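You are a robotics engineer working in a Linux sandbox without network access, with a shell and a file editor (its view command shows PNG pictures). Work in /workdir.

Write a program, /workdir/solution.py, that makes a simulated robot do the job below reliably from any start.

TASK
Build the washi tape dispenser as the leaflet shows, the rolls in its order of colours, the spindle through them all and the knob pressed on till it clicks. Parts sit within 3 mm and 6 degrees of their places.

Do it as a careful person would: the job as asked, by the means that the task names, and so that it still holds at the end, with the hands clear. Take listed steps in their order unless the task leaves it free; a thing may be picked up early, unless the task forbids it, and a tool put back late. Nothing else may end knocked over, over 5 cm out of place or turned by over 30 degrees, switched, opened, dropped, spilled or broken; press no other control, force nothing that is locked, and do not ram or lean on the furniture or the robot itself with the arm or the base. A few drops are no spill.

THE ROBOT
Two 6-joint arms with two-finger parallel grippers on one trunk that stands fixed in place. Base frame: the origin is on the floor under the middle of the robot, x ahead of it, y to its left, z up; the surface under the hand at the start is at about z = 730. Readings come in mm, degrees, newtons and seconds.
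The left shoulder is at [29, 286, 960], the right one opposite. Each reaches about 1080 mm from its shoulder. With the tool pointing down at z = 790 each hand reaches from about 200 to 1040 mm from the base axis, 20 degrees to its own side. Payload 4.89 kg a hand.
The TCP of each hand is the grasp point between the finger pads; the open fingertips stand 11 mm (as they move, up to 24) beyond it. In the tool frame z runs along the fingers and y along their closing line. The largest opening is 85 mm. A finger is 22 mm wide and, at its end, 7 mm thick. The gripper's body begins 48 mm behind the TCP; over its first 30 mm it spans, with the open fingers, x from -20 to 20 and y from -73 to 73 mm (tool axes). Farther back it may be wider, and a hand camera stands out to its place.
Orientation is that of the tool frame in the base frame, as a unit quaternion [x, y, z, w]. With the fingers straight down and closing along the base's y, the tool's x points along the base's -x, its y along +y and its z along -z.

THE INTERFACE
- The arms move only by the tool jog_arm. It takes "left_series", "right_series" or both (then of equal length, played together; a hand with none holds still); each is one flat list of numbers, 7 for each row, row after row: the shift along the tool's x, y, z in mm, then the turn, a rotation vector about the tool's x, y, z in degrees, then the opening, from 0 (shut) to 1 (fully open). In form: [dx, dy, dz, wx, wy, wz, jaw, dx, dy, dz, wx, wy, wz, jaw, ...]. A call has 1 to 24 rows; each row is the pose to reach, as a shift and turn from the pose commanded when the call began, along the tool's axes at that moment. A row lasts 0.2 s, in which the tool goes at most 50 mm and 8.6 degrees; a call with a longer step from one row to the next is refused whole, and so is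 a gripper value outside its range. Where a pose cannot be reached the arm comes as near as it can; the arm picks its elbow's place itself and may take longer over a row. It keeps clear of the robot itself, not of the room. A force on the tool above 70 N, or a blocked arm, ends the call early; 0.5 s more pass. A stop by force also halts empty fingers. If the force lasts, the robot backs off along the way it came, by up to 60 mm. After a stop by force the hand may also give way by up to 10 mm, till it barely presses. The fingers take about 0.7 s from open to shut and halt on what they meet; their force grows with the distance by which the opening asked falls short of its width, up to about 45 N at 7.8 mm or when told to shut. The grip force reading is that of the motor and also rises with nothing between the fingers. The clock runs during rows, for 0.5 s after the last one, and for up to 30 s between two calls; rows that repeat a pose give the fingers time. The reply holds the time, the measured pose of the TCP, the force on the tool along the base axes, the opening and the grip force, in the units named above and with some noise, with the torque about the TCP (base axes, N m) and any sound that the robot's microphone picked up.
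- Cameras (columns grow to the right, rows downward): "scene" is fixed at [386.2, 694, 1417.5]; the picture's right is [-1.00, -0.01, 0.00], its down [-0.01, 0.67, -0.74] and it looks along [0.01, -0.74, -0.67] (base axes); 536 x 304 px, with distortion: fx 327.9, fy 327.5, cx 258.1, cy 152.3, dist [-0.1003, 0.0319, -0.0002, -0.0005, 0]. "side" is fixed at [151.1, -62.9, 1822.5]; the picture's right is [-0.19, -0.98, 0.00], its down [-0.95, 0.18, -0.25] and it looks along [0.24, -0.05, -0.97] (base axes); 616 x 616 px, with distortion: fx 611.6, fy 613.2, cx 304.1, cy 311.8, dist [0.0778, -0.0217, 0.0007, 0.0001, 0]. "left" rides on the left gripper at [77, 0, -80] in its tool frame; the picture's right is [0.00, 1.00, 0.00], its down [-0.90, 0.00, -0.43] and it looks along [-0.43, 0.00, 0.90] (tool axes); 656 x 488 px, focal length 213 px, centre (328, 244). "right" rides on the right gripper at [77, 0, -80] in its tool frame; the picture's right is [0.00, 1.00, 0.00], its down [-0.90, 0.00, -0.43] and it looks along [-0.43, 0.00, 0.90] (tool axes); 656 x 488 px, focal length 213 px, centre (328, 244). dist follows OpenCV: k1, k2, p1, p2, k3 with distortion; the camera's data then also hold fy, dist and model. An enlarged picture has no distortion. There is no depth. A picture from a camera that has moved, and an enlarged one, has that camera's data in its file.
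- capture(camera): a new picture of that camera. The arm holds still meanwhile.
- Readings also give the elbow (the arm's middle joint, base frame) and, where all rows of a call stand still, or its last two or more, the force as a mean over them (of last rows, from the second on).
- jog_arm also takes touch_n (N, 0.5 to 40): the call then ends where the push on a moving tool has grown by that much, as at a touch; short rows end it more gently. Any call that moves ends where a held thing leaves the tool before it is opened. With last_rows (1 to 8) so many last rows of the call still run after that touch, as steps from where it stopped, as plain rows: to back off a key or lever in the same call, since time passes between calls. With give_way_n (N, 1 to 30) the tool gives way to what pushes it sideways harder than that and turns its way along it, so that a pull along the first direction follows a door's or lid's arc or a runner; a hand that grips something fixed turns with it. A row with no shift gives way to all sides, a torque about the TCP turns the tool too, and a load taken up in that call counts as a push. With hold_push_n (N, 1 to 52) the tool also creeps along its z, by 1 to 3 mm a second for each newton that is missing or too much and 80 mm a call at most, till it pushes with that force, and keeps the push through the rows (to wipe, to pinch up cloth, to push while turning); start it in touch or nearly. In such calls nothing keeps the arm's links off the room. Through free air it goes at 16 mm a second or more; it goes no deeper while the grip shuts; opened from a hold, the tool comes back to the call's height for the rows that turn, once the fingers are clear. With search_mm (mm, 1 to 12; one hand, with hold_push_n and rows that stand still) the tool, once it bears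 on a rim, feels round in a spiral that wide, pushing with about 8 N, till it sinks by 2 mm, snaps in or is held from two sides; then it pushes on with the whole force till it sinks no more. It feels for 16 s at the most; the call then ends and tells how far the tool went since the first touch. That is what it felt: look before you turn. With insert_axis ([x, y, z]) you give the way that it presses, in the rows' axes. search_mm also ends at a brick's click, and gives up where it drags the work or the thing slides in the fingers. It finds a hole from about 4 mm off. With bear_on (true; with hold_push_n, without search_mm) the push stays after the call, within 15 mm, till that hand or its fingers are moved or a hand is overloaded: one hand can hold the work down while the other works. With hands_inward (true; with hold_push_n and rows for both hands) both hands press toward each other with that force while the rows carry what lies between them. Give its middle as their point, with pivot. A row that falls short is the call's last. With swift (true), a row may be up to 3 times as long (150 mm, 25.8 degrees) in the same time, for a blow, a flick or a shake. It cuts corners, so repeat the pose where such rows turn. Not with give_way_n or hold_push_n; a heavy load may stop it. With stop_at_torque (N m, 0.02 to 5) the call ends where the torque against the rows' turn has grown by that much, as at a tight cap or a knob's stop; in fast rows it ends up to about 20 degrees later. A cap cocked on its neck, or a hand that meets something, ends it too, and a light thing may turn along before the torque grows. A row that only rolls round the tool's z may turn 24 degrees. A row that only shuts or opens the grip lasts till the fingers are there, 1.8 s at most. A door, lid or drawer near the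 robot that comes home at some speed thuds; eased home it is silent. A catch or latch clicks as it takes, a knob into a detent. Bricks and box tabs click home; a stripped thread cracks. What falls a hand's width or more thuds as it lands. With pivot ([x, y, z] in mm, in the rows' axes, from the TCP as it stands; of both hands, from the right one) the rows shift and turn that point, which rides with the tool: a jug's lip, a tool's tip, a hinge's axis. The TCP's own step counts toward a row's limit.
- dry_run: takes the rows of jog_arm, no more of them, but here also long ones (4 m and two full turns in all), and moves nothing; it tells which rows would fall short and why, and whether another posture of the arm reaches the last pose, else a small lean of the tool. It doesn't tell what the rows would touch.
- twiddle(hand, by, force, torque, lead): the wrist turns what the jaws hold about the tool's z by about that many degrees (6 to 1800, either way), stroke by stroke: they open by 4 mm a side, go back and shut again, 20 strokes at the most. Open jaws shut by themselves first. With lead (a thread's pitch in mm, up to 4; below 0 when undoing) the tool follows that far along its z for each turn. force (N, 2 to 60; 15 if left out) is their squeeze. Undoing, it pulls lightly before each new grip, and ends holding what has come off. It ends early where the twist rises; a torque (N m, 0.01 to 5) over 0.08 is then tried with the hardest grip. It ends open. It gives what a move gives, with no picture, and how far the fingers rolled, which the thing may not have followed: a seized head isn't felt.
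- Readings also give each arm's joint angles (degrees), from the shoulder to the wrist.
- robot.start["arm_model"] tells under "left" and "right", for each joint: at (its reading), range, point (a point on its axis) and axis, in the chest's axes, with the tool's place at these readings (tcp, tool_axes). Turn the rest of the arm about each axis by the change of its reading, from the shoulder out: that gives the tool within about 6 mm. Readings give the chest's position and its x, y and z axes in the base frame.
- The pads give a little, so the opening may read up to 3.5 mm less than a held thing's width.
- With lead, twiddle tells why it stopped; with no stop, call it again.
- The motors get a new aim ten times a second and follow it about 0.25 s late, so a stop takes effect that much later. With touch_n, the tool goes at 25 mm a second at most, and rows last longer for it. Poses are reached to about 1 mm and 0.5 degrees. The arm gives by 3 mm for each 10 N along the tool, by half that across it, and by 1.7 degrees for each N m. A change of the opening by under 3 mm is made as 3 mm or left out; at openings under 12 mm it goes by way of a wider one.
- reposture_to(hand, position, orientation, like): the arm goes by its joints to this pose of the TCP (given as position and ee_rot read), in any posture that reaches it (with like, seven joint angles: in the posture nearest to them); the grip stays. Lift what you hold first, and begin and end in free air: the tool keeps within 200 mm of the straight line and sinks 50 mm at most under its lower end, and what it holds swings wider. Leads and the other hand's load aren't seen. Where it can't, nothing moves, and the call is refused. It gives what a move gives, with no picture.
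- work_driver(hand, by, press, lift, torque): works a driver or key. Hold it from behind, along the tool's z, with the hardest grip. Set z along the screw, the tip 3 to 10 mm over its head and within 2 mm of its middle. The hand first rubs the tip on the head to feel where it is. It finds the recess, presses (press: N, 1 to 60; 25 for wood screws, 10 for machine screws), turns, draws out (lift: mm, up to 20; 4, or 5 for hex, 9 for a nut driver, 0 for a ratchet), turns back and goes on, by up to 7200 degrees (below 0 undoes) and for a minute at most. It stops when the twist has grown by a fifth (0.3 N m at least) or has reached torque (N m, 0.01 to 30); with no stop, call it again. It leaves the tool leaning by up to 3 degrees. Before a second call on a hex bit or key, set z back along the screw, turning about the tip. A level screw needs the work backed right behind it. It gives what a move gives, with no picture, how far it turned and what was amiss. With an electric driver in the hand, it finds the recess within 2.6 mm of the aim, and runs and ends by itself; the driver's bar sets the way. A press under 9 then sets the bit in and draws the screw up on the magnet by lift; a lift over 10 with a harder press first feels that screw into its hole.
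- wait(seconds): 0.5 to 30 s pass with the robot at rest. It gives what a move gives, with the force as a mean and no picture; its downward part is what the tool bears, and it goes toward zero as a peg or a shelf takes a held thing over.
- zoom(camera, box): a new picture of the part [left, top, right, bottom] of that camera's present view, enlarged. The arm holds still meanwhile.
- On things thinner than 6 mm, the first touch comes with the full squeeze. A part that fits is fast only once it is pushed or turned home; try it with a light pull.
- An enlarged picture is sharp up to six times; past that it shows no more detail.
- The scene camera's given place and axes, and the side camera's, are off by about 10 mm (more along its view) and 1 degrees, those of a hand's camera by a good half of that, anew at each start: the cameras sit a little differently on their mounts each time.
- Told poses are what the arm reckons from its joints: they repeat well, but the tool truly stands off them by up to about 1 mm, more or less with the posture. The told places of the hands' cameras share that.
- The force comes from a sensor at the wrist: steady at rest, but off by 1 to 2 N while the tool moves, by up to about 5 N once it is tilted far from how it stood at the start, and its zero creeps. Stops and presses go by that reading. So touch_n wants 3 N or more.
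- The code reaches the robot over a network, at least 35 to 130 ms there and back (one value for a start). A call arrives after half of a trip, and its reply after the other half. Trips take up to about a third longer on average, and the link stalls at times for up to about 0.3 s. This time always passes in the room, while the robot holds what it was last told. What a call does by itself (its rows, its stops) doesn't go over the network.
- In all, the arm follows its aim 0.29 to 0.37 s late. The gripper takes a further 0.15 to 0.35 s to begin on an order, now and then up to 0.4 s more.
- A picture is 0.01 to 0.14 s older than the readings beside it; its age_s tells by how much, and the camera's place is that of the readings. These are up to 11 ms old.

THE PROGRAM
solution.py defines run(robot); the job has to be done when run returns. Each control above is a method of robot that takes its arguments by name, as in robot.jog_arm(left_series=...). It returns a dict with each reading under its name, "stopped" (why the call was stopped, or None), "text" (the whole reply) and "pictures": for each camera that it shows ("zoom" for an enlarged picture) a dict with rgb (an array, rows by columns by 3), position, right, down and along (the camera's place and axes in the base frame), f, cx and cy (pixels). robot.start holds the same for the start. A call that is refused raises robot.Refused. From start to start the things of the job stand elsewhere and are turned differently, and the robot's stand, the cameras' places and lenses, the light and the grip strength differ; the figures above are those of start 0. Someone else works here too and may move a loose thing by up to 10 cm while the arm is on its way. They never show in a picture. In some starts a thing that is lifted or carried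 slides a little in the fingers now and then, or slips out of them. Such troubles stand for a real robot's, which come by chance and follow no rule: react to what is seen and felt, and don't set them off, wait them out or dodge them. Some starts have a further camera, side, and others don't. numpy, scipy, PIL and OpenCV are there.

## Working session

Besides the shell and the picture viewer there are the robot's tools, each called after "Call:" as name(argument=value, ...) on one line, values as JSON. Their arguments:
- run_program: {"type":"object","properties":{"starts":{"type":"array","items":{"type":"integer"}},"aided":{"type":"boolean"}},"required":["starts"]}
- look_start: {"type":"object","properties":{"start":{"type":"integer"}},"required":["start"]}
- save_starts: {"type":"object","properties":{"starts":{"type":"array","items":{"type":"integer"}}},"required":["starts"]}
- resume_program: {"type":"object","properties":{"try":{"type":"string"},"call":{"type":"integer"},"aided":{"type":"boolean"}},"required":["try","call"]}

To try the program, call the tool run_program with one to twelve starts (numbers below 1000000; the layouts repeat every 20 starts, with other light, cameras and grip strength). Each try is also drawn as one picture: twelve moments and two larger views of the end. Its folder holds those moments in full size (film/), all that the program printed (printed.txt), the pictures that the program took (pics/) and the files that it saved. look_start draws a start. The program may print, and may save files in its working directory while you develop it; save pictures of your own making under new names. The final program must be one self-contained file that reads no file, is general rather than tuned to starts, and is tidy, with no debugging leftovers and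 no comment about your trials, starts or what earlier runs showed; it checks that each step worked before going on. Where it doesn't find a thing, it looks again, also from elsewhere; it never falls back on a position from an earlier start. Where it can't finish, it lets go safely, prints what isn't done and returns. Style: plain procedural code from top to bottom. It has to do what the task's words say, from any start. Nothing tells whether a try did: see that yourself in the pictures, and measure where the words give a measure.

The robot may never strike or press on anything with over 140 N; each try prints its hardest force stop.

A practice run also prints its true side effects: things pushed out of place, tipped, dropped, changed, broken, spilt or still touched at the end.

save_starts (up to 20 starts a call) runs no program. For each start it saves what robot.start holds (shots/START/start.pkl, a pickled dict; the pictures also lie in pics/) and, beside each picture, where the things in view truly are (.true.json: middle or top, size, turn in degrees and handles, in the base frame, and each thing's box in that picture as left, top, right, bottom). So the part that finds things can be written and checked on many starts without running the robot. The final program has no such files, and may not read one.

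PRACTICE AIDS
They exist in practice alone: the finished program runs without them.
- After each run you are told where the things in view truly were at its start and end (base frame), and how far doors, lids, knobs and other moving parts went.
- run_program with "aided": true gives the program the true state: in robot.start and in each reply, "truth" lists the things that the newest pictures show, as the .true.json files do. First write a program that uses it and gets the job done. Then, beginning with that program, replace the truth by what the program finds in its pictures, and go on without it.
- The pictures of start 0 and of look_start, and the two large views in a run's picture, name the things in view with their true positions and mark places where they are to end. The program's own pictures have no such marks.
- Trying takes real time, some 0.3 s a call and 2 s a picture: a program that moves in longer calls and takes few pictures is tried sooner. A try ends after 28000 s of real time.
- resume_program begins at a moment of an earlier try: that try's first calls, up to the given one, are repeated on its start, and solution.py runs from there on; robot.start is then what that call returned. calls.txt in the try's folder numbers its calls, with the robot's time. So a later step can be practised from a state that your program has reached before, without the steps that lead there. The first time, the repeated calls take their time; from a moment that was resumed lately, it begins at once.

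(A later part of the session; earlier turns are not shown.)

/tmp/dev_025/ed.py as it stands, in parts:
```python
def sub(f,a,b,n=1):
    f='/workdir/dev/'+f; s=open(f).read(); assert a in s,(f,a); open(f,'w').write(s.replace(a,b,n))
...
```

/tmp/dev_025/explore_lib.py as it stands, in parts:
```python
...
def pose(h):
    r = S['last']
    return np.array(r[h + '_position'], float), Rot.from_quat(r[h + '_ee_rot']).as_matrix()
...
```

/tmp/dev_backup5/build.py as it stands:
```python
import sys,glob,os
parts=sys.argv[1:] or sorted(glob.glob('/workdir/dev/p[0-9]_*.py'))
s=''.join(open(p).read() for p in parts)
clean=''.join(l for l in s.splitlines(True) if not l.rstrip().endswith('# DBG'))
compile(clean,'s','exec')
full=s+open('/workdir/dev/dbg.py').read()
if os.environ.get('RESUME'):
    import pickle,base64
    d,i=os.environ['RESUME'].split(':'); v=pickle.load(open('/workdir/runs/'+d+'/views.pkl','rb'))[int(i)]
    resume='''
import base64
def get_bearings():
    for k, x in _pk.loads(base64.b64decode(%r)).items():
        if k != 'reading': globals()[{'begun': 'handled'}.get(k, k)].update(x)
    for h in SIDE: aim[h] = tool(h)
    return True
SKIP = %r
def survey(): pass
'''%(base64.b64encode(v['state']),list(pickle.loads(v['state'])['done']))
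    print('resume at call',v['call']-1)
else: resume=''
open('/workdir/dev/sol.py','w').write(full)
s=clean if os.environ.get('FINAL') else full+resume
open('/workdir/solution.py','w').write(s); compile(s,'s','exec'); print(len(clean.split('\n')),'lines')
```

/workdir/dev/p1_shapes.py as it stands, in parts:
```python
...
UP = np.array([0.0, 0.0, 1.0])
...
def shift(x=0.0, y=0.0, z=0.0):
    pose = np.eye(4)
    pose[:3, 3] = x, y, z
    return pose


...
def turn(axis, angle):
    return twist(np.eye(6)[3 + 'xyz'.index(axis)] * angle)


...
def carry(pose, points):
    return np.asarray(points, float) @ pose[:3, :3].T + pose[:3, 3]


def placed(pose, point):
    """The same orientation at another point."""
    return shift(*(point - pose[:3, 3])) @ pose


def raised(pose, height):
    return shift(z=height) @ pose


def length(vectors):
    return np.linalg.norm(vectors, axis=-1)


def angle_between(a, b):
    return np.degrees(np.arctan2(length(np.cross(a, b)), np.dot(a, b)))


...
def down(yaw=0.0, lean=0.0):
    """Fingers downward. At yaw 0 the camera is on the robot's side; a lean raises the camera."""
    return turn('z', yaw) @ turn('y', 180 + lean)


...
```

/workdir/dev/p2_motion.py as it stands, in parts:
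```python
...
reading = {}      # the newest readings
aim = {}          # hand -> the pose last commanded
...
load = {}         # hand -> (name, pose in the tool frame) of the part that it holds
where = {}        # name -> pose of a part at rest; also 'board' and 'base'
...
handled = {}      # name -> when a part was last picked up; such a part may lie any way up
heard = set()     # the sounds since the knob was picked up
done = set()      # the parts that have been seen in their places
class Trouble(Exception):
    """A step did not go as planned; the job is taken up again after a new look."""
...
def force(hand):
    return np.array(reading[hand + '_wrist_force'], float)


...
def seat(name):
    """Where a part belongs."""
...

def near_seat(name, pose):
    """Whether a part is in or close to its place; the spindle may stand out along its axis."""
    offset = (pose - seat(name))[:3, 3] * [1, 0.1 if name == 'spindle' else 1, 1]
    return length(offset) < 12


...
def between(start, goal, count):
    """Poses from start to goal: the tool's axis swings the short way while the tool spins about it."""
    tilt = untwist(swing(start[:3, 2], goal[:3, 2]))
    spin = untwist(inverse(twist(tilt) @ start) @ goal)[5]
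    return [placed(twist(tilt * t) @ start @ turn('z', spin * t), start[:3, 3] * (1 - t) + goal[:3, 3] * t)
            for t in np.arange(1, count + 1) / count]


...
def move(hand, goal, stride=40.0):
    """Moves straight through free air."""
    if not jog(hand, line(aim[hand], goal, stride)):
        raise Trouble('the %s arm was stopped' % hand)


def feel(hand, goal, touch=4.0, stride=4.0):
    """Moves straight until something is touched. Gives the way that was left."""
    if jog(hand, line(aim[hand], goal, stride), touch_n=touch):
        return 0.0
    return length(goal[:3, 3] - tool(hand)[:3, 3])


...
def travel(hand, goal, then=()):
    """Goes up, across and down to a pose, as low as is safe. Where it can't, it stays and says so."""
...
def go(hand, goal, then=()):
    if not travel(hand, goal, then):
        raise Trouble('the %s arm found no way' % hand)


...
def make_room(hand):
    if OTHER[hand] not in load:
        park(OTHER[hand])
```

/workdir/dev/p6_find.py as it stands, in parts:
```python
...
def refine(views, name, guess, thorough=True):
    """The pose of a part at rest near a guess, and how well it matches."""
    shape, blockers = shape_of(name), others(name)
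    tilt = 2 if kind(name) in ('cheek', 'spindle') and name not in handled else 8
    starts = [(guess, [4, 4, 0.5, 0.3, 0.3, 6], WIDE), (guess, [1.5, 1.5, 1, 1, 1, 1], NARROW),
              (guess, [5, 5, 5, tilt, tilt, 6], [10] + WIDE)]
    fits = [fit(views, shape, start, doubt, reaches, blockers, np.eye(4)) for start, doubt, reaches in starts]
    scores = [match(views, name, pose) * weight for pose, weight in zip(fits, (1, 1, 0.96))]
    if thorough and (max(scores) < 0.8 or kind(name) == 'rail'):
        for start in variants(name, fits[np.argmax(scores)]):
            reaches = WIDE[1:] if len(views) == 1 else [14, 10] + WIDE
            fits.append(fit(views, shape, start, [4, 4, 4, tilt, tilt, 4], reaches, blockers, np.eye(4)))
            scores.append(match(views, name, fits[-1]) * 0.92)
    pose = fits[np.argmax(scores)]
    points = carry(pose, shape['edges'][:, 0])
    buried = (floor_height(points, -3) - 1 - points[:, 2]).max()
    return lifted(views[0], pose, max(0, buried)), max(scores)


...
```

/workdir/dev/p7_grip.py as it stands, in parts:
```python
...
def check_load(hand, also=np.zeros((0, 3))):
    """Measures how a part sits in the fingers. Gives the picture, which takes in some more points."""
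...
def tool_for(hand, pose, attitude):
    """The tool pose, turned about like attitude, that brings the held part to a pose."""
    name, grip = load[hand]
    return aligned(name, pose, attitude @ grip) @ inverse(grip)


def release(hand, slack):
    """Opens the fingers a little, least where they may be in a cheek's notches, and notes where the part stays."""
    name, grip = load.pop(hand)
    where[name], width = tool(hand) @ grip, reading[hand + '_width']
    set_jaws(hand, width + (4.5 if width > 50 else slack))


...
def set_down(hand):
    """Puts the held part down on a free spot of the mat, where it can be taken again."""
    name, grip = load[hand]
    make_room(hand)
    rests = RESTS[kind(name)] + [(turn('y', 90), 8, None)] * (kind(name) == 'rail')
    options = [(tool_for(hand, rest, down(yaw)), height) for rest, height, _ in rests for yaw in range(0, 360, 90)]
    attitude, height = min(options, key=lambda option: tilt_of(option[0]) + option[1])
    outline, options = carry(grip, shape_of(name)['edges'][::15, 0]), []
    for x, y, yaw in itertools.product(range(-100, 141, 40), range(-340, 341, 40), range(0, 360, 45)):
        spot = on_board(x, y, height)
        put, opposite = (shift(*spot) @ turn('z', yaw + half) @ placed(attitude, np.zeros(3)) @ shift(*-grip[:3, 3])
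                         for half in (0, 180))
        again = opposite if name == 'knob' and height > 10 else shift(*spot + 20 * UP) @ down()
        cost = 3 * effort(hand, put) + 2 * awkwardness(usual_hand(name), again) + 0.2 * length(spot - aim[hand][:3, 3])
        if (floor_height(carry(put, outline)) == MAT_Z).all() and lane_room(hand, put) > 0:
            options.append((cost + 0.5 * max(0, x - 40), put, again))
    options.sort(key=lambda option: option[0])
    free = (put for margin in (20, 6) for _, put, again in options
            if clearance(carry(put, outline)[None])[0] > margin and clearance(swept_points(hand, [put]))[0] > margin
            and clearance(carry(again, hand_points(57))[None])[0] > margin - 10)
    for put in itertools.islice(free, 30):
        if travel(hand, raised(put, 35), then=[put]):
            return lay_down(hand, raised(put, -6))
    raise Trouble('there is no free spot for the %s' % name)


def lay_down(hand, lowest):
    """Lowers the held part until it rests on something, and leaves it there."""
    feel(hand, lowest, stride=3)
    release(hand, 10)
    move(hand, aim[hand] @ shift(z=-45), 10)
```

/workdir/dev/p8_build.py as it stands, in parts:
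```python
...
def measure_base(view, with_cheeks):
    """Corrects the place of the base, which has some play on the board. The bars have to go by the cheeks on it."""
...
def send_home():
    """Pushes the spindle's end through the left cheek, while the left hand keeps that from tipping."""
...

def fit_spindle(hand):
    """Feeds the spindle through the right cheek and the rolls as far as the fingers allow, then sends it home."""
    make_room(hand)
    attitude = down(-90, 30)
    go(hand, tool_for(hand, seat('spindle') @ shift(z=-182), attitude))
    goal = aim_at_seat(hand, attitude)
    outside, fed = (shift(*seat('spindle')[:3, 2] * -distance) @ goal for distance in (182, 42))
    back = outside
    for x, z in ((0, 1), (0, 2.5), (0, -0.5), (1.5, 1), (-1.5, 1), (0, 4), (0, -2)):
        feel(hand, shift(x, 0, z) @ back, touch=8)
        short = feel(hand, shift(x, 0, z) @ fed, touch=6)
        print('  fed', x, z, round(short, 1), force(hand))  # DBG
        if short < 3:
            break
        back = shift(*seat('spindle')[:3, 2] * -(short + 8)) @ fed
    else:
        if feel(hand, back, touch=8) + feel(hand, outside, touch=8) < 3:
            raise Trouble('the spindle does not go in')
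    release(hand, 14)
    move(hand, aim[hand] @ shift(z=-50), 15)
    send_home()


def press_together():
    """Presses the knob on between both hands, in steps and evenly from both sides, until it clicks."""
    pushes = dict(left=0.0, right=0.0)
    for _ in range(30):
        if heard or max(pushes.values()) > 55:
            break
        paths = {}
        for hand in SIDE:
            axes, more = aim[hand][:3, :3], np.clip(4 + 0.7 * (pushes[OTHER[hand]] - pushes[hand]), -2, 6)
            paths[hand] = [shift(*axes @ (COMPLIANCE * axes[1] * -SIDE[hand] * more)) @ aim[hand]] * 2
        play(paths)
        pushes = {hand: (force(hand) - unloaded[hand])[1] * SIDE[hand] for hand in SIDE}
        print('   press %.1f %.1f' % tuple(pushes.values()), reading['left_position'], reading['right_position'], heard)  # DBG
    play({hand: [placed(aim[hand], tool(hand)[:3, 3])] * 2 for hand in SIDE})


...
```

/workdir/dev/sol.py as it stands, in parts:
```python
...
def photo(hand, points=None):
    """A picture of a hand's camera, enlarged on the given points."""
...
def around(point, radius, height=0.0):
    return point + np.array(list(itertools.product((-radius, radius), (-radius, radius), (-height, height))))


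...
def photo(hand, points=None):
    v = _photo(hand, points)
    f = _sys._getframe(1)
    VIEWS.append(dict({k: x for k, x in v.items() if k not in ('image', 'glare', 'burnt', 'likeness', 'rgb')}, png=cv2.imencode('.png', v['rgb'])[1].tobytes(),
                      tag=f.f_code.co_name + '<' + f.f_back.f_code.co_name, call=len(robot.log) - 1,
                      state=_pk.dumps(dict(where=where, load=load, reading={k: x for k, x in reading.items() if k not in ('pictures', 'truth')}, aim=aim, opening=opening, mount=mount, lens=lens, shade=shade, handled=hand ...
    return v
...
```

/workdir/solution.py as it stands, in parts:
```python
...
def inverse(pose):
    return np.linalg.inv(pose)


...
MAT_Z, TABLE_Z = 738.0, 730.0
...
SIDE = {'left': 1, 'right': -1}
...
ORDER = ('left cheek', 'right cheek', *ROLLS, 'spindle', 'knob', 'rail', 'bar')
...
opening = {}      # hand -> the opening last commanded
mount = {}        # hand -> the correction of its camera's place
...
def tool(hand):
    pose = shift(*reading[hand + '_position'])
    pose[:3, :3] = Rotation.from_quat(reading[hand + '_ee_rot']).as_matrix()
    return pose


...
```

Call:
run_program(starts=[1,3,7,12], aided=true)

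```text
start 1: the program ran to its end; ended at 268 s after 184 calls; force stops 0; side effects: none; picture: runs/046_start1/film.png
truly, at the start (base frame, mm): white cheek middle [820.0, 250.0, 766.0], turned 0.0 degrees; white cheek middle [740.0, 250.0, 766.0], turned 0.0 degrees; pink washi roll middle [710.0, 56.0, 745.0], turned 5.0 degrees; orange washi roll middle [666.0, -325.0, 743.0], turned 116.0 degrees; yellow washi roll middle [870.0, -363.0, 745.0], turned 102.0 degrees; green washi roll middle [726.0, -19.0, 745.0], turned 15.0 degrees; teal washi roll middle [763.0, -121.0, 745.0], turned 131.0 degrees; blue washi roll middle [668.0, -134.0, 744.0], turned -9.0 degrees; purple washi roll middle [893.0, -288.0, 745.0], turned -7.0 degrees; wooden spindle middle [945.0, 34.0, 756.0], turned -86.0 degrees; gold front bar middle [938.0, 229.0, 751.0], turned 125.0 degrees; wooden back rail middle [773.0, 417.0, 744.0], turned -98.0 degrees; red end knob middle [681.0, 126.0, 746.0], turned 161.0 degrees
truly, at the end (base frame, mm): white cheek middle [820.0, 250.0, 766.0], turned 0.0 degrees; white cheek middle [740.0, 250.0, 766.0], turned 0.0 degrees; pink washi roll middle [710.0, 56.0, 745.0], turned 5.0 degrees; orange washi roll middle [666.0, -325.0, 743.0], turned 116.0 degrees; yellow washi roll middle [870.0, -363.0, 745.0], turned 102.0 degrees; green washi roll middle [726.0, -19.0, 745.0], turned 15.0 degrees; teal washi roll middle [763.0, -121.0, 745.0], turned 131.0 degrees; blue washi roll middle [668.0, -134.0, 744.0], turned -9.0 degrees; purple washi roll middle [893.0, -288.0, 745.0], turned -7.0 degrees; wooden spindle middle [945.0, 34.0, 756.0], turned 0.0 degrees; gold front bar middle [938.0, 229.0, 751.0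], turned 125.0 degrees; wooden back rail middle [773.0, 417.0, 744.0], turned -98.0 degrees; red end knob middle [681.0, 126.0, 746.0], turned 161.0 degrees; shut purple tin middle [950.0, 530.0, 740.0], turned -78.0 degrees; red ribbon reel middle [950.0, -470.0, 739.0], turned -90.0 degrees; shut orange tin middle [1008.0, 592.0, 740.0], turned -110.0 degrees

start 3: the program ran to its end; ended at 257 s after 180 calls; force stops 0; side effects: none; picture: runs/046_start3/film.png
truly, at the start (base frame, mm): white cheek middle [370.0, 50.0, 766.0], turned 0.0 degrees; white cheek middle [290.0, 50.0, 766.0], turned 0.0 degrees; pink washi roll middle [232.0, -513.0, 745.0], turned -144.0 degrees; orange washi roll middle [229.0, -31.0, 745.0], turned 47.0 degrees; yellow washi roll middle [522.0, -324.0, 745.0], turned 173.0 degrees; green washi roll middle [308.0, -358.0, 745.0], turned -166.0 degrees; teal washi roll middle [318.0, -581.0, 743.0], turned -13.0 degrees; blue washi roll middle [425.0, -496.0, 745.0], turned 99.0 degrees; purple washi roll middle [255.0, -228.0, 745.0], turned -125.0 degrees; wooden spindle middle [495.0, -166.0, 756.0], turned -87.0 degrees; gold front bar middle [343.0, 224.0, 744.0], turned -19.0 degrees; wooden back rail middle [517.0, 161.0, 744.0], turned 110.0 degrees; red end knob middle [241.0, -109.0, 746.0], turned 92.0 degrees; red ribbon reel middle [500.0, -670.0, 739.0], turned -90.0 degrees; blue ribbon reel middle [595.0, -665.0, 739.0], turned -90.0 degrees; white ribbon reel middle [552.0, -732.0, 739.0], turned -90.0 degrees
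truly, at the end (base frame, mm): white cheek middle [370.0, 50.0, 766.0], turned 0.0 degrees; white cheek middle [290.0, 50.0, 766.0], turned 0.0 degrees; pink washi roll middle [232.0, -513.0, 745.0], turned -144.0 degrees; orange washi roll middle [229.0, -31.0, 745.0], turned 47.0 degrees; yellow washi roll middle [522.0, -324.0, 745.0], turned 173.0 degrees; green washi roll middle [308.0, -358.0, 745.0], turned -166.0 degrees; teal washi roll middle [318.0, -581.0, 743.0], turned -13.0 degrees; blue washi roll middle [425.0, -496.0, 745.0], turned 99.0 degrees; purple washi roll middle [255.0, -228.0, 745.0], turned -125.0 degrees; wooden spindle middle [495.0, -165.0, 756.0], turned -180.0 degrees; gold front bar middle [343.0, 224.0, 744.0], turned -19.0 degrees; wooden back rail middle [517.0, 161.0, 744.0], turned 110.0 degrees; red end knob middle [241.0, -109.0, 746.0], turned 92.0 degrees; shut purple tin middle [500.0, 330.0, 740.0], turned -78.0 degrees; red ribbon reel middle [500.0, -670.0, 739.0], turned -90.0 degrees; shut orange tin middle [558.0, 392.0, 740.0], turned -110.0 degrees

start 7: the program ran to its end; ended at 263 s after 180 calls; force stops 0; side effects: none; picture: runs/046_start7/film.png
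truly, at the start (base frame, mm): white cheek middle [720.0, 250.0, 766.0], turned 0.0 degrees; white cheek middle [640.0, 250.0, 766.0], turned 0.0 degrees; pink washi roll middle [803.0, -170.0, 745.0], turned -112.0 degrees; orange washi roll middle [717.0, -351.0, 745.0], turned 3.0 degrees; yellow washi roll middle [573.0, -361.0, 743.0], turned -46.0 degrees; green washi roll middle [901.0, -236.0, 744.0], turned -71.0 degrees; teal washi roll middle [606.0, -280.0, 745.0], turned -111.0 degrees; blue washi roll middle [832.0, -320.0, 745.0], turned -168.0 degrees; purple washi roll middle [609.0, -181.0, 745.0], turned 88.0 degrees; wooden spindle middle [845.0, 34.0, 756.0], turned -82.0 degrees; gold front bar middle [603.0, 265.0, 744.0], turned -87.0 degrees; wooden back rail middle [888.0, 360.0, 746.0], turned 33.0 degrees; red end knob middle [588.0, 388.0, 746.0], turned -70.0 degrees; dispenser base middle [715.0, 30.0, 752.0], turned -90.0 degrees; green project board middle [735.0, 30.0, 738.0], turned -90.0 degrees
truly, at the end (base frame, mm): white cheek middle [720.0, 250.0, 766.0], turned 0.0 degrees; white cheek middle [640.0, 250.0, 766.0], turned 0.0 degrees; pink washi roll middle [803.0, -170.0, 745.0], turned -112.0 degrees; orange washi roll middle [717.0, -351.0, 745.0], turned 3.0 degrees; yellow washi roll middle [573.0, -361.0, 743.0], turned -46.0 degrees; green washi roll middle [901.0, -236.0, 744.0], turned -71.0 degrees; teal washi roll middle [606.0, -280.0, 745.0], turned -111.0 degrees; blue washi roll middle [832.0, -320.0, 745.0], turned -168.0 degrees; purple washi roll middle [609.0, -181.0, 745.0], turned 88.0 degrees; wooden spindle middle [845.0, 34.0, 756.0], turned -180.0 degrees; gold front bar middle [603.0,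 265.0, 744.0], turned -87.0 degrees; wooden back rail middle [888.0, 360.0, 746.0], turned 33.0 degrees; red end knob middle [588.0, 388.0, 746.0], turned -70.0 degrees; shut purple tin middle [850.0, 530.0, 740.0], turned -78.0 degrees; red ribbon reel middle [850.0, -470.0, 739.0], turned -90.0 degrees; shut orange tin middle [908.0, 592.0, 740.0], turned -110.0 degrees

start 12: the program ran to its end; ended at 253 s after 180 calls; force stops 0; side effects: none; picture: runs/046_start12/film.png
truly, at the start (base frame, mm): white cheek middle [470.0, 50.0, 766.0], turned 0.0 degrees; white cheek middle [390.0, 50.0, 766.0], turned 0.0 degrees; pink washi roll middle [488.0, -316.0, 745.0], turned -38.0 degrees; orange washi roll middle [373.0, -123.0, 745.0], turned -117.0 degrees; yellow washi roll middle [315.0, -364.0, 743.0], turned -26.0 degrees; green washi roll middle [368.0, -574.0, 744.0], turned -177.0 degrees; teal washi roll middle [384.0, -447.0, 745.0], turned 30.0 degrees; blue washi roll middle [618.0, -391.0, 745.0], turned 134.0 degrees; purple washi roll middle [335.0, -282.0, 745.0], turned 119.0 degrees; wooden spindle middle [595.0, -166.0, 756.0], turned -84.0 degrees; gold front bar middle [342.0, 202.0, 744.0], turned -87.0 degrees; wooden back rail middle [494.0, 239.0, 743.0], turned 108.0 degrees; red end knob middle [395.0, 160.0, 746.0], turned 29.0 degrees; dispenser leaflet middle [771.0, -163.0, 863.0], turned -91.0 degrees; dispenser base middle [465.0, -170.0, 752.0], turned -90.0 degrees; green project board middle [485.0, -170.0, 738.0], turned -90.0 degrees
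truly, at the end (base frame, mm): white cheek middle [470.0, 50.0, 766.0], turned 0.0 degrees; white cheek middle [390.0, 50.0, 766.0], turned 0.0 degrees; pink washi roll middle [488.0, -316.0, 745.0], turned -38.0 degrees; orange washi roll middle [373.0, -123.0, 745.0], turned -117.0 degrees; yellow washi roll middle [315.0, -364.0, 743.0], turned -26.0 degrees; green washi roll middle [368.0, -574.0, 744.0], turned -177.0 degrees; teal washi roll middle [384.0, -447.0, 745.0], turned 30.0 degrees; blue washi roll middle [618.0, -391.0, 745.0], turned 134.0 degrees; purple washi roll middle [335.0, -282.0, 745.0], turned 119.0 degrees; wooden spindle middle [595.0, -163.0, 756.0], turned -180.0 degrees; gold front bar middle [342.0, 202.0, 744.0], turned -87.0 degrees; wooden back rail middle [494.0, 239.0, 743.0], turned 108.0 degrees; red end knob middle [395.0, 160.0, 746.0], turned 29.0 degrees; shut purple tin middle [600.0, 330.0, 740.0], turned -78.0 degrees; red ribbon reel middle [600.0, -670.0, 739.0], turned -90.0 degrees; shut orange tin middle [658.0, 392.0, 740.0], turned -110.0 degrees
```

```bash
cd /workdir; cp dev/final_043.py solution.py; sed -i 's#runs/045#runs/046#' /tmp/g.py; python3 /tmp/g.py | sed 's/array//g'
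```

```text
_start1 [0 0 0] [1019, 1130, 971] ('now', ([ 0.5, -0.7,  1. ,  1. ,  0. ])) ('zoom', ([ 0.6, -0.6,  0.5,  1.5, -0.5])) ('narrow', ([ 0.6, -0.6,  0.5,  1.5, -0.5]))
_start1 [0.7 2.8 5. ] [1019, 1136, 977] ('now', ([ 2.8,  2. , -2.2,  2.7, -2.3])) ('zoom', ([ 2.6,  1.7, -2.1,  2.8, -2.2])) ('narrow', ([ 2.6,  1.7, -2.1,  2.8, -2.3]))
_start1 [ 0.4 -0.3  5.6] [1027, 1142, 980] ('now', ([ 3.8,  1.2,  1.2,  2.3, -0.5])) ('zoom', ([ 4. ,  1.5,  0.9,  1.1, -0.1])) ('narrow', ([3.9, 1.1, 1.3, 1.2, 0. ]))
_start1 [-0.7  0.3 -1.3] [1019, 1126, 971] ('now', ([ 0.3,  0.8, -1.8,  1. , -1.3])) ('zoom', ([ 0.4,  1.2, -2.2,  1.2, -1.6])) ('narrow', ([ 0.4,  1.2, -2.2,  1.2, -1.5]))
_start1 [-1.4  2.9  1.2] [1005, 1126, 962] ('now', ([ 0.8, -2.1,  3.6,  1. ,  1.2])) ('zoom', ([ 0.8,  0.7,  0.8, -0.7,  0.7])) ('narrow', ([ 0.7, -1.5,  2.7,  1. ,  0.8]))
_start1 [-0.8 -0.5  1.5] [1019, 1142, 980] ('now', ([ 0.1, -0.8,  0.7, -2.5,  1.5])) ('zoom', ([ 0.5, -0.4, -0.5, -1.6,  0.5])) ('narrow', ([ 0.5, -0.4, -0.5, -1.6,  0.5]))
start12 [0 0 0] [1136, 1181, 1091] ('now', ([ 0.2, -0.5, -0.2, -0.2, -0. ])) ('zoom', ([ 0.1,  1.1, -1.8,  0.2, -0.9])) ('narrow', ([ 0.1, -0. , -0.8,  1.7, -1.1]))
start12 [-0.9  0.  -2.7] [1136, 1181, 1091] ('now', ([-0.5,  1.3, -1.9,  4.1, -2.7])) ('zoom', ([-0.6,  2.6, -2.6,  3.5, -2.8])) ('narrow', ([-0.6,  1.2, -1.3,  4.1, -2.5]))
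start12 [-0.1 -0.7 -0.2] [1126, 1181, 1082] ('now', ([ 0.4,  1.1, -1.2, -0.7, -0.2])) ('zoom', ([ 0.4,  2.9, -3. ,  0.6, -1.6])) ('narrow', ([ 0.4,  1.5, -1.8,  0.7, -1.2]))
start12 [ 1.7  3.9 -0.9] [1126, 1181, 1091] ('now', ([-0.1,  0.7, -0. ,  1.9, -0.9])) ('zoom', ([ 0. ,  2.2, -1.4,  2. , -1.6])) ('narrow', ([ 0. ,  0.7, -0.1,  2.1, -1. ]))
start12 [ 1.7  2.7 -1.3] [1126, 1181, 1091] ('now', ([-0.5,  1.8, -0.7,  2. , -1.3])) ('zoom', ([-0.5,  3.2, -2.2,  2. , -1.9])) ('narrow', ([-0.5,  1.8, -0.9,  2.6, -1.6]))
start12 [-0.1  1.8 -0.7] [1136, 1181, 1091] ('now', ([-0.6,  1.7, -0. ,  1.4, -0.7])) ('zoom', ([-0.8,  3. , -1.6,  1.7, -1.5])) ('narrow', ([-0.7,  1.6, -0.3,  1.5, -0.8]))
_start3 [0 0 0] [980, 1091, 928] ('now', ([ 0.3, -0.4,  0.6,  0.6, -0. ])) ('zoom', ([ 0.1, -0.7,  0.7,  0.1,  0.3])) ('narrow', ([ 0.1, -0.7,  0.7,  0. ,  0.3]))
_start3 [0.6 1.3 4.1] [980, 1100, 938] ('now', ([ 0.8, -0. , -1.3,  0.4, -0.8])) ('zoom', ([ 0.7, -0.3, -1.2, -0.3, -0.4])) ('narrow', ([ 0.7, -0.3, -1.2, -0.3, -0.4]))
_start3 [-0.2  2.6  2.6] [984, 1091, 931] ('now', ([-0.1,  0.4, -0.4,  1.1, -0.7])) ('zoom', ([-0.3,  0.3, -0.6,  0.5, -0.5])) ('narrow', ([-0.3,  0.3, -0.6,  0.5, -0.5]))
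_start3 [1.5 1.7 4.6] [980, 1082, 928] ('now', ([ 0.8,  0.8, -1.3,  1.4, -1.2])) ('zoom', ([ 0.6,  0.9, -1.6,  1.3, -1.4])) ('narrow', ([ 0.6,  0.6, -1.4,  0.9, -1. ]))
_start3 [-1.2  1.5 -2. ] [980, 1091, 931] ('now', ([ 0.5,  0.5, -1.6,  2.7, -2. ])) ('zoom', ([ 0.5,  1.3, -2.3,  1.2, -1.6])) ('narrow', ([ 0.5,  1.3, -2.3,  3.2, -2.5]))
_start3 [ 1.9  3.  -2.4] [977, 1082, 928] ('now', ([ 1.1,  2.2, -1.9,  3.3, -2.4])) ('zoom', ([ 1. ,  2. , -1.9,  2.8, -2.1])) ('narrow', ([ 1. ,  2. , -1.9,  2.8, -2.1]))
_start7 [0 0 0] [998, 1106, 980] ('now', ([-0.6, -0. , -0.8, -0.8, -0. ])) ('zoom', ([-0.8, -0.2, -1.3, -0.9, -0.2])) ('narrow', ([-0.8, -0.2, -1.3, -0.9, -0.2]))
_start7 [1.9 2.9 3.1] [990, 1106, 970] ('now', ([-0.6,  3.1, -2.2,  4.7, -3.2])) ('zoom', ([-0.6,  2.9, -2.2,  3.9, -2.8])) ('narrow', ([-0.6,  2.9, -2.2,  4.4, -3.1]))
_start7 [ 0.5  0.5 -1.7] [998, 1106, 977] ('now', ([ 0.3,  2.5, -1.7,  2. , -1.7])) ('zoom', ([ 0.1,  2.5, -2.5,  1.9, -2. ])) ('narrow', ([ 0.1,  2.4, -2.5,  1.8, -2. ]))
_start7 [-1.1  3.3  3.9] [998, 1106, 970] ('now', ([ 0.3,  2.2, -2.4,  4. , -3. ])) ('zoom', ([ 0.2,  2.2, -2.9,  4.1, -3.2])) ('narrow', ([ 0.2,  2.2, -2.9,  4. , -3.2]))
_start7 [-1.9  4.   0.3] [998, 1106, 971] ('now', ([ 0.3,  1. , -1.2,  1. , -1. ])) ('zoom', ([ 0.2,  0.3, -1.5, -0. , -0.7])) ('narrow', ([ 0.2,  0.3, -1.5, -0. , -0.7]))
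_start7 [-0.5  3.1  5.6] [998, 1106, 970] ('now', ([ 0.4,  1.4, -2.3,  5.5, -3.6])) ('zoom', ([ 0.4,  1.2, -2.4,  4.6, -3.2])) ('narrow', ([ 0.4,  1.2, -2.4,  4.6, -3.2]))
now mean [ 0.45  0.84 -0.75  1.67 -1.11] sd [1.   1.19 1.39 1.81 1.28]
zoom mean [ 0.4   1.31 -1.46  1.39 -1.31] sd [1.03 1.2  1.15 1.59 1.11]
all mean [ 0.42  1.28 -1.25  1.41 -1.22] sd [1.02 1.23 1.14 1.59 1.12]
narrow mean [ 0.39  0.85 -1.05  1.66 -1.24] sd [1.02 1.09 1.32 1.63 1.15]
```

```bash
cd /workdir/dev; cat > /tmp/x.py <<'EOF'
from ed import *
sub('p2_motion.py',"heard = set() ","regrips = []      # when the spindle was taken anew because it had slid in the fingers\nheard = set() ")
sub('p2_motion.py','''def near_seat(name, pose):''','''def spindle_rest():
    """The pose of the spindle on the two rests that are fixed to the board."""
    return where['board'] @ shift(130, 4, 18) @ turn('x', -90)


def near_seat(name, pose):''')
sub('p6_find.py','''    pose = fits[np.argmax(scores)]
    points =''','''    pose, rest = fits[np.argmax(scores)], spindle_rest()
    if name == 'spindle' and length((pose - rest)[:3, 3]) < 8 and angle_between(pose[:3, 2], rest[:3, 2]) < 5:
        return placed(rest, [*pose[:2, 3], rest[2, 3]]), max(scores)
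    points =''')
sub('p7_grip.py','''    """Puts the held part down on a free spot of the mat, where it can be taken again."""
    name, grip = load[hand]
    make_room(hand)
''','''    """Puts the held part down where it can be taken again: the spindle on its rests, or else on a free spot."""
    name, grip = load[hand]
    make_room(hand)
    if name == 'spindle':
        put = tool_for(hand, spindle_rest(), down(-90, 30))
        if travel(hand, raised(put, 35), then=[put]):
            return lay_down(hand, raised(put, -6))
''')
between('p8_build.py','def fit_spindle(hand):','def press_together','''def slide_spindle(hand, goal, enough):
    """Slides the held spindle along its axis and eases it about where it binds. Tells whether it got near enough."""
    axis = seat('spindle')[:3, 2]
    way = (goal - aim[hand])[:3, 3] @ axis
    run_up = abs(way)
    for x, z in ((0, 1), (0, 2.5), (0, -0.5), (1.5, 1), (-1.5, 1), (0, 4), (0, -2)):
        feel(hand, shift(*axis * -np.sign(way) * run_up) @ shift(x, 0, z) @ goal, touch=8)
        short = feel(hand, shift(x, 0, z) @ goal, touch=6)
        print('  fed', np.sign(way), x, z, round(short, 1), force(hand))  # DBG
        if short < enough:
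            return True
        run_up = short + 8
    return False


def fit_spindle(hand):
    """Feeds the spindle through the right cheek and the rolls as far as the fingers allow, then sends it home.

    It is first looked at beside the base, where its tip shows against the mat. The hand's camera can tell that it
    has slid in the fingers, but hardly which way, so it is then laid on its rests and taken anew.
    """
    make_room(hand)
    attitude, before = down(-90, 30), load[hand][1]
    go(hand, tool_for(hand, seat('spindle') @ shift(88, 0, -182), attitude))
    check_load(hand)
    ends = [[0, 0, -85], [0, 0, 85]]
    print('  slid', length(carry(load[hand][1], ends) - carry(before, ends)).round(1))  # DBG
    if length(carry(load[hand][1], ends) - carry(before, ends)).max() > 2.5 and len(regrips) < 3:
        regrips.append(reading['time'])
        return set_down(hand)
    go(hand, tool_for(hand, seat('spindle') @ shift(z=-182), attitude))
    measure_base(photo(hand, around(seat('spindle')[:3, 3] - 20 * UP, 110)), False)
    outside, fed = (tool_for(hand, seat('spindle') @ shift(z=-distance), attitude) for distance in (182, 42))
    move(hand, outside)
    if not slide_spindle(hand, fed, 30) and slide_spindle(hand, outside, 3):
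        set_down(hand)
        raise Trouble('the spindle does not go in')
    release(hand, 14)
    move(hand, aim[hand] @ shift(z=-50), 15)
    send_home()


''')
EOF
PYTHONPATH=. python3 /tmp/x.py; cd ..; sed -n 1,75p dev/p1_shapes.py; grep -h -A2 "held spindle" runs/03[13]*/trace.txt | grep "base\|held" | head -12
```

```text
"""Builds the washi tape dispenser: cheeks, rolls, spindle, knob, back rail and front bar.

Lengths are mm and angles degrees. A pose is a 4 x 4 matrix in the robot's base frame.
Every part is found in the hand cameras' pictures by fitting a model of its shape.

The cameras are first corrected on the grid of the mat. Then each part in turn is found, taken, measured in the
fingers, put in its place and looked at there. A step that goes wrong raises Trouble, and the part is sought anew.
"""
import itertools

import cv2
import numpy as np
from scipy.ndimage import gaussian_filter1d
from scipy.optimize import least_squares
from scipy.spatial.transform import Rotation

# ---------------------------------------------------------------- poses

UP = np.array([0.0, 0.0, 1.0])


def either_way(*sizes):
    """Each size with both signs."""
    return [sign * size for size in sizes for sign in ((1, -1) if size else (1,))]


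def shift(x=0.0, y=0.0, z=0.0):
    pose = np.eye(4)
    pose[:3, 3] = x, y, z
    return pose


def twist(step):
    """The pose for a shift and a rotation vector."""
    pose = shift(*step[:3])
    pose[:3, :3] = Rotation.from_rotvec(step[3:], degrees=True).as_matrix()
    return pose


def untwist(pose):
    return np.r_[pose[:3, 3], Rotation.from_matrix(pose[:3, :3]).as_rotvec(degrees=True)]


def turn(axis, angle):
    return twist(np.eye(6)[3 + 'xyz'.index(axis)] * angle)


def inverse(pose):
    return np.linalg.inv(pose)


def carry(pose, points):
    return np.asarray(points, float) @ pose[:3, :3].T + pose[:3, 3]


def placed(pose, point):
    """The same orientation at another point."""
    return shift(*(point - pose[:3, 3])) @ pose


def raised(pose, height):
    return shift(z=height) @ pose


def length(vectors):
    return np.linalg.norm(vectors, axis=-1)


def angle_between(a, b):
    return np.degrees(np.arctan2(length(np.cross(a, b)), np.dot(a, b)))


def swing(a, b):
    """The smallest turn that takes direction a to direction b."""
    axis = np.cross(a, b)
  held spindle 1.15 [-0.1  0.   0.3] [49.4  0.1 43.8] [49.  -0.  43.8]
  base [ 0.3  0.2  0.2 -0.  -0.   0.2] 0.58
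  held spindle 1.12 [-0.2  0.   0.3] [48.5  0.4 45. ] [49.   0.  44.2]
  base [ 0.4  0.1  0.4 -0.  -0.  -0.1] 0.62
  held spindle 1.15 [ 0.  0. -0.] [48.5 -0.2 43.8] [48.5 -0.  43.6]
  base [ 0.6  0.5  0.4 -0.   0.  -0.2] 0.71
  held spindle 1.17 [-0.1 -0.   0.1] [47.7  0.8 43.7] [48.1  0.  43.6]
  base [-0.1 -0.9 -0.3  0.   0.   0.1] 0.58
  held spindle 1.22 [ 0.1 -0.  -0.3] [47.8  0.1 44.3] [48.4  0.  44.2]
  base [ 0.3 -0.9 -0.   0.   0.   0.2] 0.47
  held spindle 1.16 [ 0.   0.  -0.1] [48.7 -0.2 43.3] [48.7  0.  43.7]
  base [ 0.4  0.4  0.4 -0.  -0.   0.2] 0.63
```

```bash
cd /workdir; cat > /tmp/extra1.py <<'EOF'
def _run(interface):
    global robot
    robot = interface
    reading.update(robot.start)
    where['board'] = where['base'] = shift(815.5, 30.5, MAT_Z)
    for n in ORDER[:9]: where[n] = seat(n)
    for h in SIDE: aim[h], mount[h] = tool(h), np.eye(4)
    opening.update(left=50, right=0)
    def show(tag):
        rep = robot.capture(camera='right')
        print('T', tag, [(t['name'][:6], (np.array(t['centre']) - [815, 30, 0]).astype(int).tolist(), t['tilt']) for t in rep.get('truth', []) if 'spindle' in t['name'] or 'cheek' in t['name'] or 'washi' in t['name']])
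    hand = 'right'
    outside = shift(z=-1) @ aim[hand]; fed = shift(y=140) @ outside
    load[hand] = 'spindle', inverse(outside) @ seat('spindle') @ shift(z=-182)
    print(slide_spindle(hand, fed, 30)); show('fed')
    if RETREAT:
        print(slide_spindle(hand, outside, 3)); show('out')
        set_down(hand); show('rest')
        return
    release(hand, 14); show('released')
    move(hand, aim[hand] @ shift(z=-50), 15)
    send_home(); show('home')
RETREAT = False
EOF
EXTRA="$(cat /tmp/extra1.py)" python3 dev/build.py
```

```text
1795 lines
```

Call:
resume_program(try="043_start101", call=486, aided=true)

```text
start 101: the program ran to its end; ended at 797 s after 32 calls; force stops 0; side effects: none; picture: runs/047_start101/film.png
truly, at the start (base frame, mm): white cheek middle [820.0, 250.0, 766.0], turned 0.0 degrees; white cheek middle [740.0, 250.0, 766.0], turned 0.0 degrees; pink washi roll middle [710.0, 56.0, 745.0], turned 5.0 degrees; orange washi roll middle [666.0, -325.0, 743.0], turned 116.0 degrees; yellow washi roll middle [870.0, -363.0, 745.0], turned 102.0 degrees; green washi roll middle [726.0, -19.0, 745.0], turned 15.0 degrees; teal washi roll middle [763.0, -121.0, 745.0], turned 131.0 degrees; blue washi roll middle [668.0, -134.0, 744.0], turned -9.0 degrees; purple washi roll middle [893.0, -288.0, 745.0], turned -7.0 degrees; wooden spindle middle [945.0, 34.0, 756.0], turned -86.0 degrees; gold front bar middle [938.0, 229.0, 751.0], turned 125.0 degrees; wooden back rail middle [773.0, 417.0, 744.0], turned -98.0 degrees; red end knob middle [681.0, 126.0, 746.0], turned 161.0 degrees; dispenser base middle [815.0, 30.0, 752.0], turned -90.0 degrees; green project board middle [835.0, 30.0, 738.0],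 turned -90.0 degrees
truly, at the end (base frame, mm): white cheek middle [816.0, -45.0, 774.0], turned 90.0 degrees; white cheek middle [816.0, 107.0, 774.0], turned -90.0 degrees; pink washi roll middle [816.0, 89.0, 779.0], turned 0.0 degrees; orange washi roll middle [816.0, 70.0, 779.0], turned -180.0 degrees; yellow washi roll middle [816.0, 50.0, 779.0], turned -180.0 degrees; green washi roll middle [816.0, 30.0, 779.0], turned 0.0 degrees; teal washi roll middle [816.0, 11.0, 779.0], turned 180.0 degrees; blue washi roll middle [816.0, -8.0, 779.0], turned 0.0 degrees; purple washi roll middle [816.0, -27.0, 779.0], turned -180.0 degrees; wooden spindle middle [816.0, 27.0, 779.0], turned 0.0 degrees; gold front bar middle [938.0, 229.0, 751.0], turned 125.0 degrees; wooden back rail middle [773.0, 417.0, 744.0], turned -98.0 degrees; red end knob middle [681.0, 126.0, 746.0], turned 161.0 degrees; dispenser base middle [816.0, 31.0, 752.0], turned -90.0 degrees; green project board middle [835.0, 30.0, 738.0], turned -90.0 degrees; dispenser leaflet middle [1154.0, 74.0, 863.0], turned -84.0 degrees
 0), ('white ', [1, 77, 774], 0), ('pink w', [1, 59, 779], 90), ('orange', [1, 42, 780], 83), ('yellow', [1, 24, 780], 76), ('green ', [1, 8, 785], 71), ('teal w', [2, -16, 782], 82), ('blue w', [1, -38, 779], 90), ('purple', [1, -57, 779], 90), ('wooden', [1, -63, 780], 86)]
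T released [('white ', [1, -75, 774], 0), ('white ', [1, 77, 774], 0), ('pink w', [1, 59, 779], 90), ('orange', [1, 40, 779], 90), ('yellow', [1, 20, 779], 90), ('green ', [1, 0, 779], 90), ('teal w', [1, -19, 779], 90), ('blue w', [1, -38, 779], 90), ('purple', [1, -57, 779], 90), ('wooden', [1, -62, 779], 91)]
T home [('white ', [1, -75, 774], 0), ('white ', [1, 77, 774], 0), ('pink w', [1, 59, 779], 90), ('orange', [1, 40, 779], 90), ('yellow', [1, 20, 779], 90), ('green ', [1, 0, 779], 90), ('teal w', [1, -19, 779], 90), ('blue w', [1, -38, 779], 90), ('purple', [1, -57, 779], 90), ('wooden', [1, -3, 779], 90)]
```

```bash
cd /workdir; cat $(ls -d runs/*start101 | tail -1)/trace.txt | cut -c1-420; sed -i 's/RETREAT = False/RETREAT = True/' /tmp/extra1.py; EXTRA="$(cat /tmp/extra1.py)" python3 dev/build.py
```

```text
  fed 1.0 0 1 104.8 [-0.8 -0.9 -2.8]
  fed 1.0 0 2.5 105.0 [-0.3 -0.3 -2.3]
  fed 1.0 0 -0.5 18.0 [-0.6 -1.9 -0.4]
True
T fed [('white ', [1, -75, 774], 0), ('white ', [1, 77, 774], 0), ('pink w', [1, 59, 779], 90), ('orange', [1, 42, 780], 83), ('yellow', [1, 24, 780], 76), ('green ', [1, 8, 785], 71), ('teal w', [2, -16, 782], 82), ('blue w', [1, -38, 779], 90), ('purple', [1, -57, 779], 90), ('wooden', [1, -63, 780], 86)]
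T released [('white ', [1, -75, 774], 0), ('white ', [1, 77, 774], 0), ('pink w', [1, 59, 779], 90), ('orange', [1, 40, 779], 90), ('yellow', [1, 20, 779], 90), ('green ', [1, 0, 779], 90), ('teal w', [1, -19, 779], 90), ('blue w', [1, -38, 779], 90), ('purple', [1, -57, 779], 90), ('wooden', [1, -62, 779], 91)]
  pushed 6.3 [-0.3 -1.3 -0.6] [ 1.3  0.4 -1.4] [816.0, -89.4, 799.4] [815.7, 128.8, 819.4]
  pushed 0.0 [-0.1  0.  -0.2] [1.1 0.2 0. ] [815.0, -82.9, 799.4] [815.8, 86.1, 795.4]
T home [('white ', [1, -75, 774], 0), ('white ', [1, 77, 774], 0), ('pink w', [1, 59, 779], 90), ('orange', [1, 40, 779], 90), ('yellow', [1, 20, 779], 90), ('green ', [1, 0, 779], 90), ('teal w', [1, -19, 779], 90), ('blue w', [1, -38, 779], 90), ('purple', [1, -57, 779], 90), ('wooden', [1, -3, 779], 90)]
1795 lines
```

Call:
resume_program(try="043_start101", call=486, aided=true)

```text
start 101: the program ran to its end; ended at 780 s after 22 calls; force stops 0; side effects: none; picture: runs/048_start101/film.png
truly, at the start (base frame, mm): white cheek middle [820.0, 250.0, 766.0], turned 0.0 degrees; white cheek middle [740.0, 250.0, 766.0], turned 0.0 degrees; pink washi roll middle [710.0, 56.0, 745.0], turned 5.0 degrees; orange washi roll middle [666.0, -325.0, 743.0], turned 116.0 degrees; yellow washi roll middle [870.0, -363.0, 745.0], turned 102.0 degrees; green washi roll middle [726.0, -19.0, 745.0], turned 15.0 degrees; teal washi roll middle [763.0, -121.0, 745.0], turned 131.0 degrees; blue washi roll middle [668.0, -134.0, 744.0], turned -9.0 degrees; purple washi roll middle [893.0, -288.0, 745.0], turned -7.0 degrees; wooden spindle middle [945.0, 34.0, 756.0], turned -86.0 degrees; gold front bar middle [938.0, 229.0, 751.0], turned 125.0 degrees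; wooden back rail middle [773.0, 417.0, 744.0], turned -98.0 degrees; red end knob middle [681.0, 126.0, 746.0], turned 161.0 degrees; dispenser base middle [815.0, 30.0, 752.0], turned -90.0 degrees; green project board middle [835.0, 30.0, 738.0], turned -90.0 degrees
truly, at the end (base frame, mm): white cheek middle [816.0, -48.0, 775.0], turned 90.0 degrees; white cheek middle [815.0, 106.0, 774.0], turned -90.0 degrees; pink washi roll middle [816.0, 88.0, 779.0], turned 0.0 degrees; orange washi roll middle [816.0, 68.0, 779.0], turned -180.0 degrees; yellow washi roll middle [816.0, 48.0, 779.0], turned -180.0 degrees; green washi roll middle [816.0, 30.0, 779.0], turned 0.0 degrees; teal washi roll middle [815.0, 3.0, 782.0], turned -165.0 degrees; blue washi roll middle [817.0, -15.0, 782.0], turned 4.0 degrees; purple washi roll middle [816.0, -32.0, 780.0], turned -172.0 degrees; wooden spindle middle [945.0, 35.0, 756.0], turned 0.0 degrees; gold front bar middle [938.0, 229.0, 751.0], turned 125.0 degrees; wooden back rail middle [773.0, 417.0, 744.0], turned -98.0 degrees; red end knob middle [681.0, 126.0, 746.0], turned 161.0 degrees; green project board middle [835.0, 30.0, 738.0], turned -90.0 degrees; dispenser base middle [816.0, 29.0, 752.0], turned -90.0 degrees; dispenser leaflet middle [1154.0, 74.0, 863.0], turned -84.0 degrees
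'white ', [0, 77, 774], 0), ('pink w', [1, 59, 779], 90), ('orange', [1, 42, 780], 83), ('yellow', [1, 24, 781], 76), ('green ', [1, 8, 785], 70), ('teal w', [2, -16, 782], 81), ('blue w', [1, -38, 779], 90), ('purple', [1, -57, 779], 90), ('wooden', [1, -63, 780], 86)]
True
T out [('white ', [1, -78, 775], 1), ('white ', [0, 76, 774], 0), ('pink w', [1, 58, 779], 90), ('orange', [1, 38, 779], 90), ('yellow', [1, 18, 779], 90), ('green ', [1, 0, 779], 90), ('teal w', [0, -27, 782], 116), ('blue w', [2, -45, 782], 109), ('purple', [1, -62, 780], 78), ('wooden', [2, -184, 778], 87)]
T rest [('white ', [1, -78, 775], 1), ('white ', [0, 76, 774], 0), ('pink w', [1, 58, 779], 90), ('orange', [1, 38, 779], 90), ('yellow', [1, 18, 779], 90), ('green ', [1, 0, 779], 90), ('teal w', [0, -27, 782], 116), ('blue w', [2, -45, 782], 109), ('purple', [1, -62, 780], 78), ('wooden', [130, 5, 756], 90)]
```

```bash
cd /workdir; cat $(ls -d runs/*start101 | tail -1)/trace.txt | cut -c1-420; cp dev/final_043.py solution.py
```

```text
  fed 1.0 0 1 100.0 [-0.6 -0.7 -2.8]
  fed 1.0 0 2.5 99.9 [-0.5 -0.4 -2.4]
  fed 1.0 0 -0.5 18.1 [-0.3 -0.8 -1.6]
True
T fed [('white ', [1, -76, 774], 0), ('white ', [0, 77, 774], 0), ('pink w', [1, 59, 779], 90), ('orange', [1, 42, 780], 83), ('yellow', [1, 24, 781], 76), ('green ', [1, 8, 785], 70), ('teal w', [2, -16, 782], 81), ('blue w', [1, -38, 779], 90), ('purple', [1, -57, 779], 90), ('wooden', [1, -63, 780], 86)]
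  fed -1.0 0 1 42.1 [-0.9  1.2 -1.6]
  fed -1.0 0 2.5 42.0 [-0.8  0.6 -2.5]
  fed -1.0 0 -0.5 0.0 [-0.5  0.6 -2.5]
True
T out [('white ', [1, -78, 775], 1), ('white ', [0, 76, 774], 0), ('pink w', [1, 58, 779], 90), ('orange', [1, 38, 779], 90), ('yellow', [1, 18, 779], 90), ('green ', [1, 0, 779], 90), ('teal w', [0, -27, 782], 116), ('blue w', [2, -45, 782], 109), ('purple', [1, -62, 780], 78), ('wooden', [2, -184, 778], 87)]
T rest [('white ', [1, -78, 775], 1), ('white ', [0, 76, 774], 0), ('pink w', [1, 58, 779], 90), ('orange', [1, 38, 779], 90), ('yellow', [1, 18, 779], 90), ('green ', [1, 0, 779], 90), ('teal w', [0, -27, 782], 116), ('blue w', [2, -45, 782], 109), ('purple', [1, -62, 780], 78), ('wooden', [130, 5, 756], 90)]
```

```bash
cd /workdir; cat > /tmp/extra2.py <<'EOF'
_take = take
def take(hand, name):
    if name == 'spindle' and name not in handled:
        rng = np.random.default_rng(int(abs(sum(robot.start['left_position'])) * 10))
        dy, dz, dp = rng.uniform(-1, 1), rng.uniform(0, 3), rng.uniform(0.5, 4.5)
        print('PERTURB %.1f %.1f %.1f' % (dy, dz, dp))
        pivot = shift(*carry(where[name], [0, 0, -56]))
        where[name] = shift(0, dy, dz) @ pivot @ turn('x', dp) @ inverse(pivot) @ where[name]
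    _take(hand, name)
EOF
EXTRA="$(cat /tmp/extra2.py)" python3 dev/build.py
```

```text
1795 lines
```

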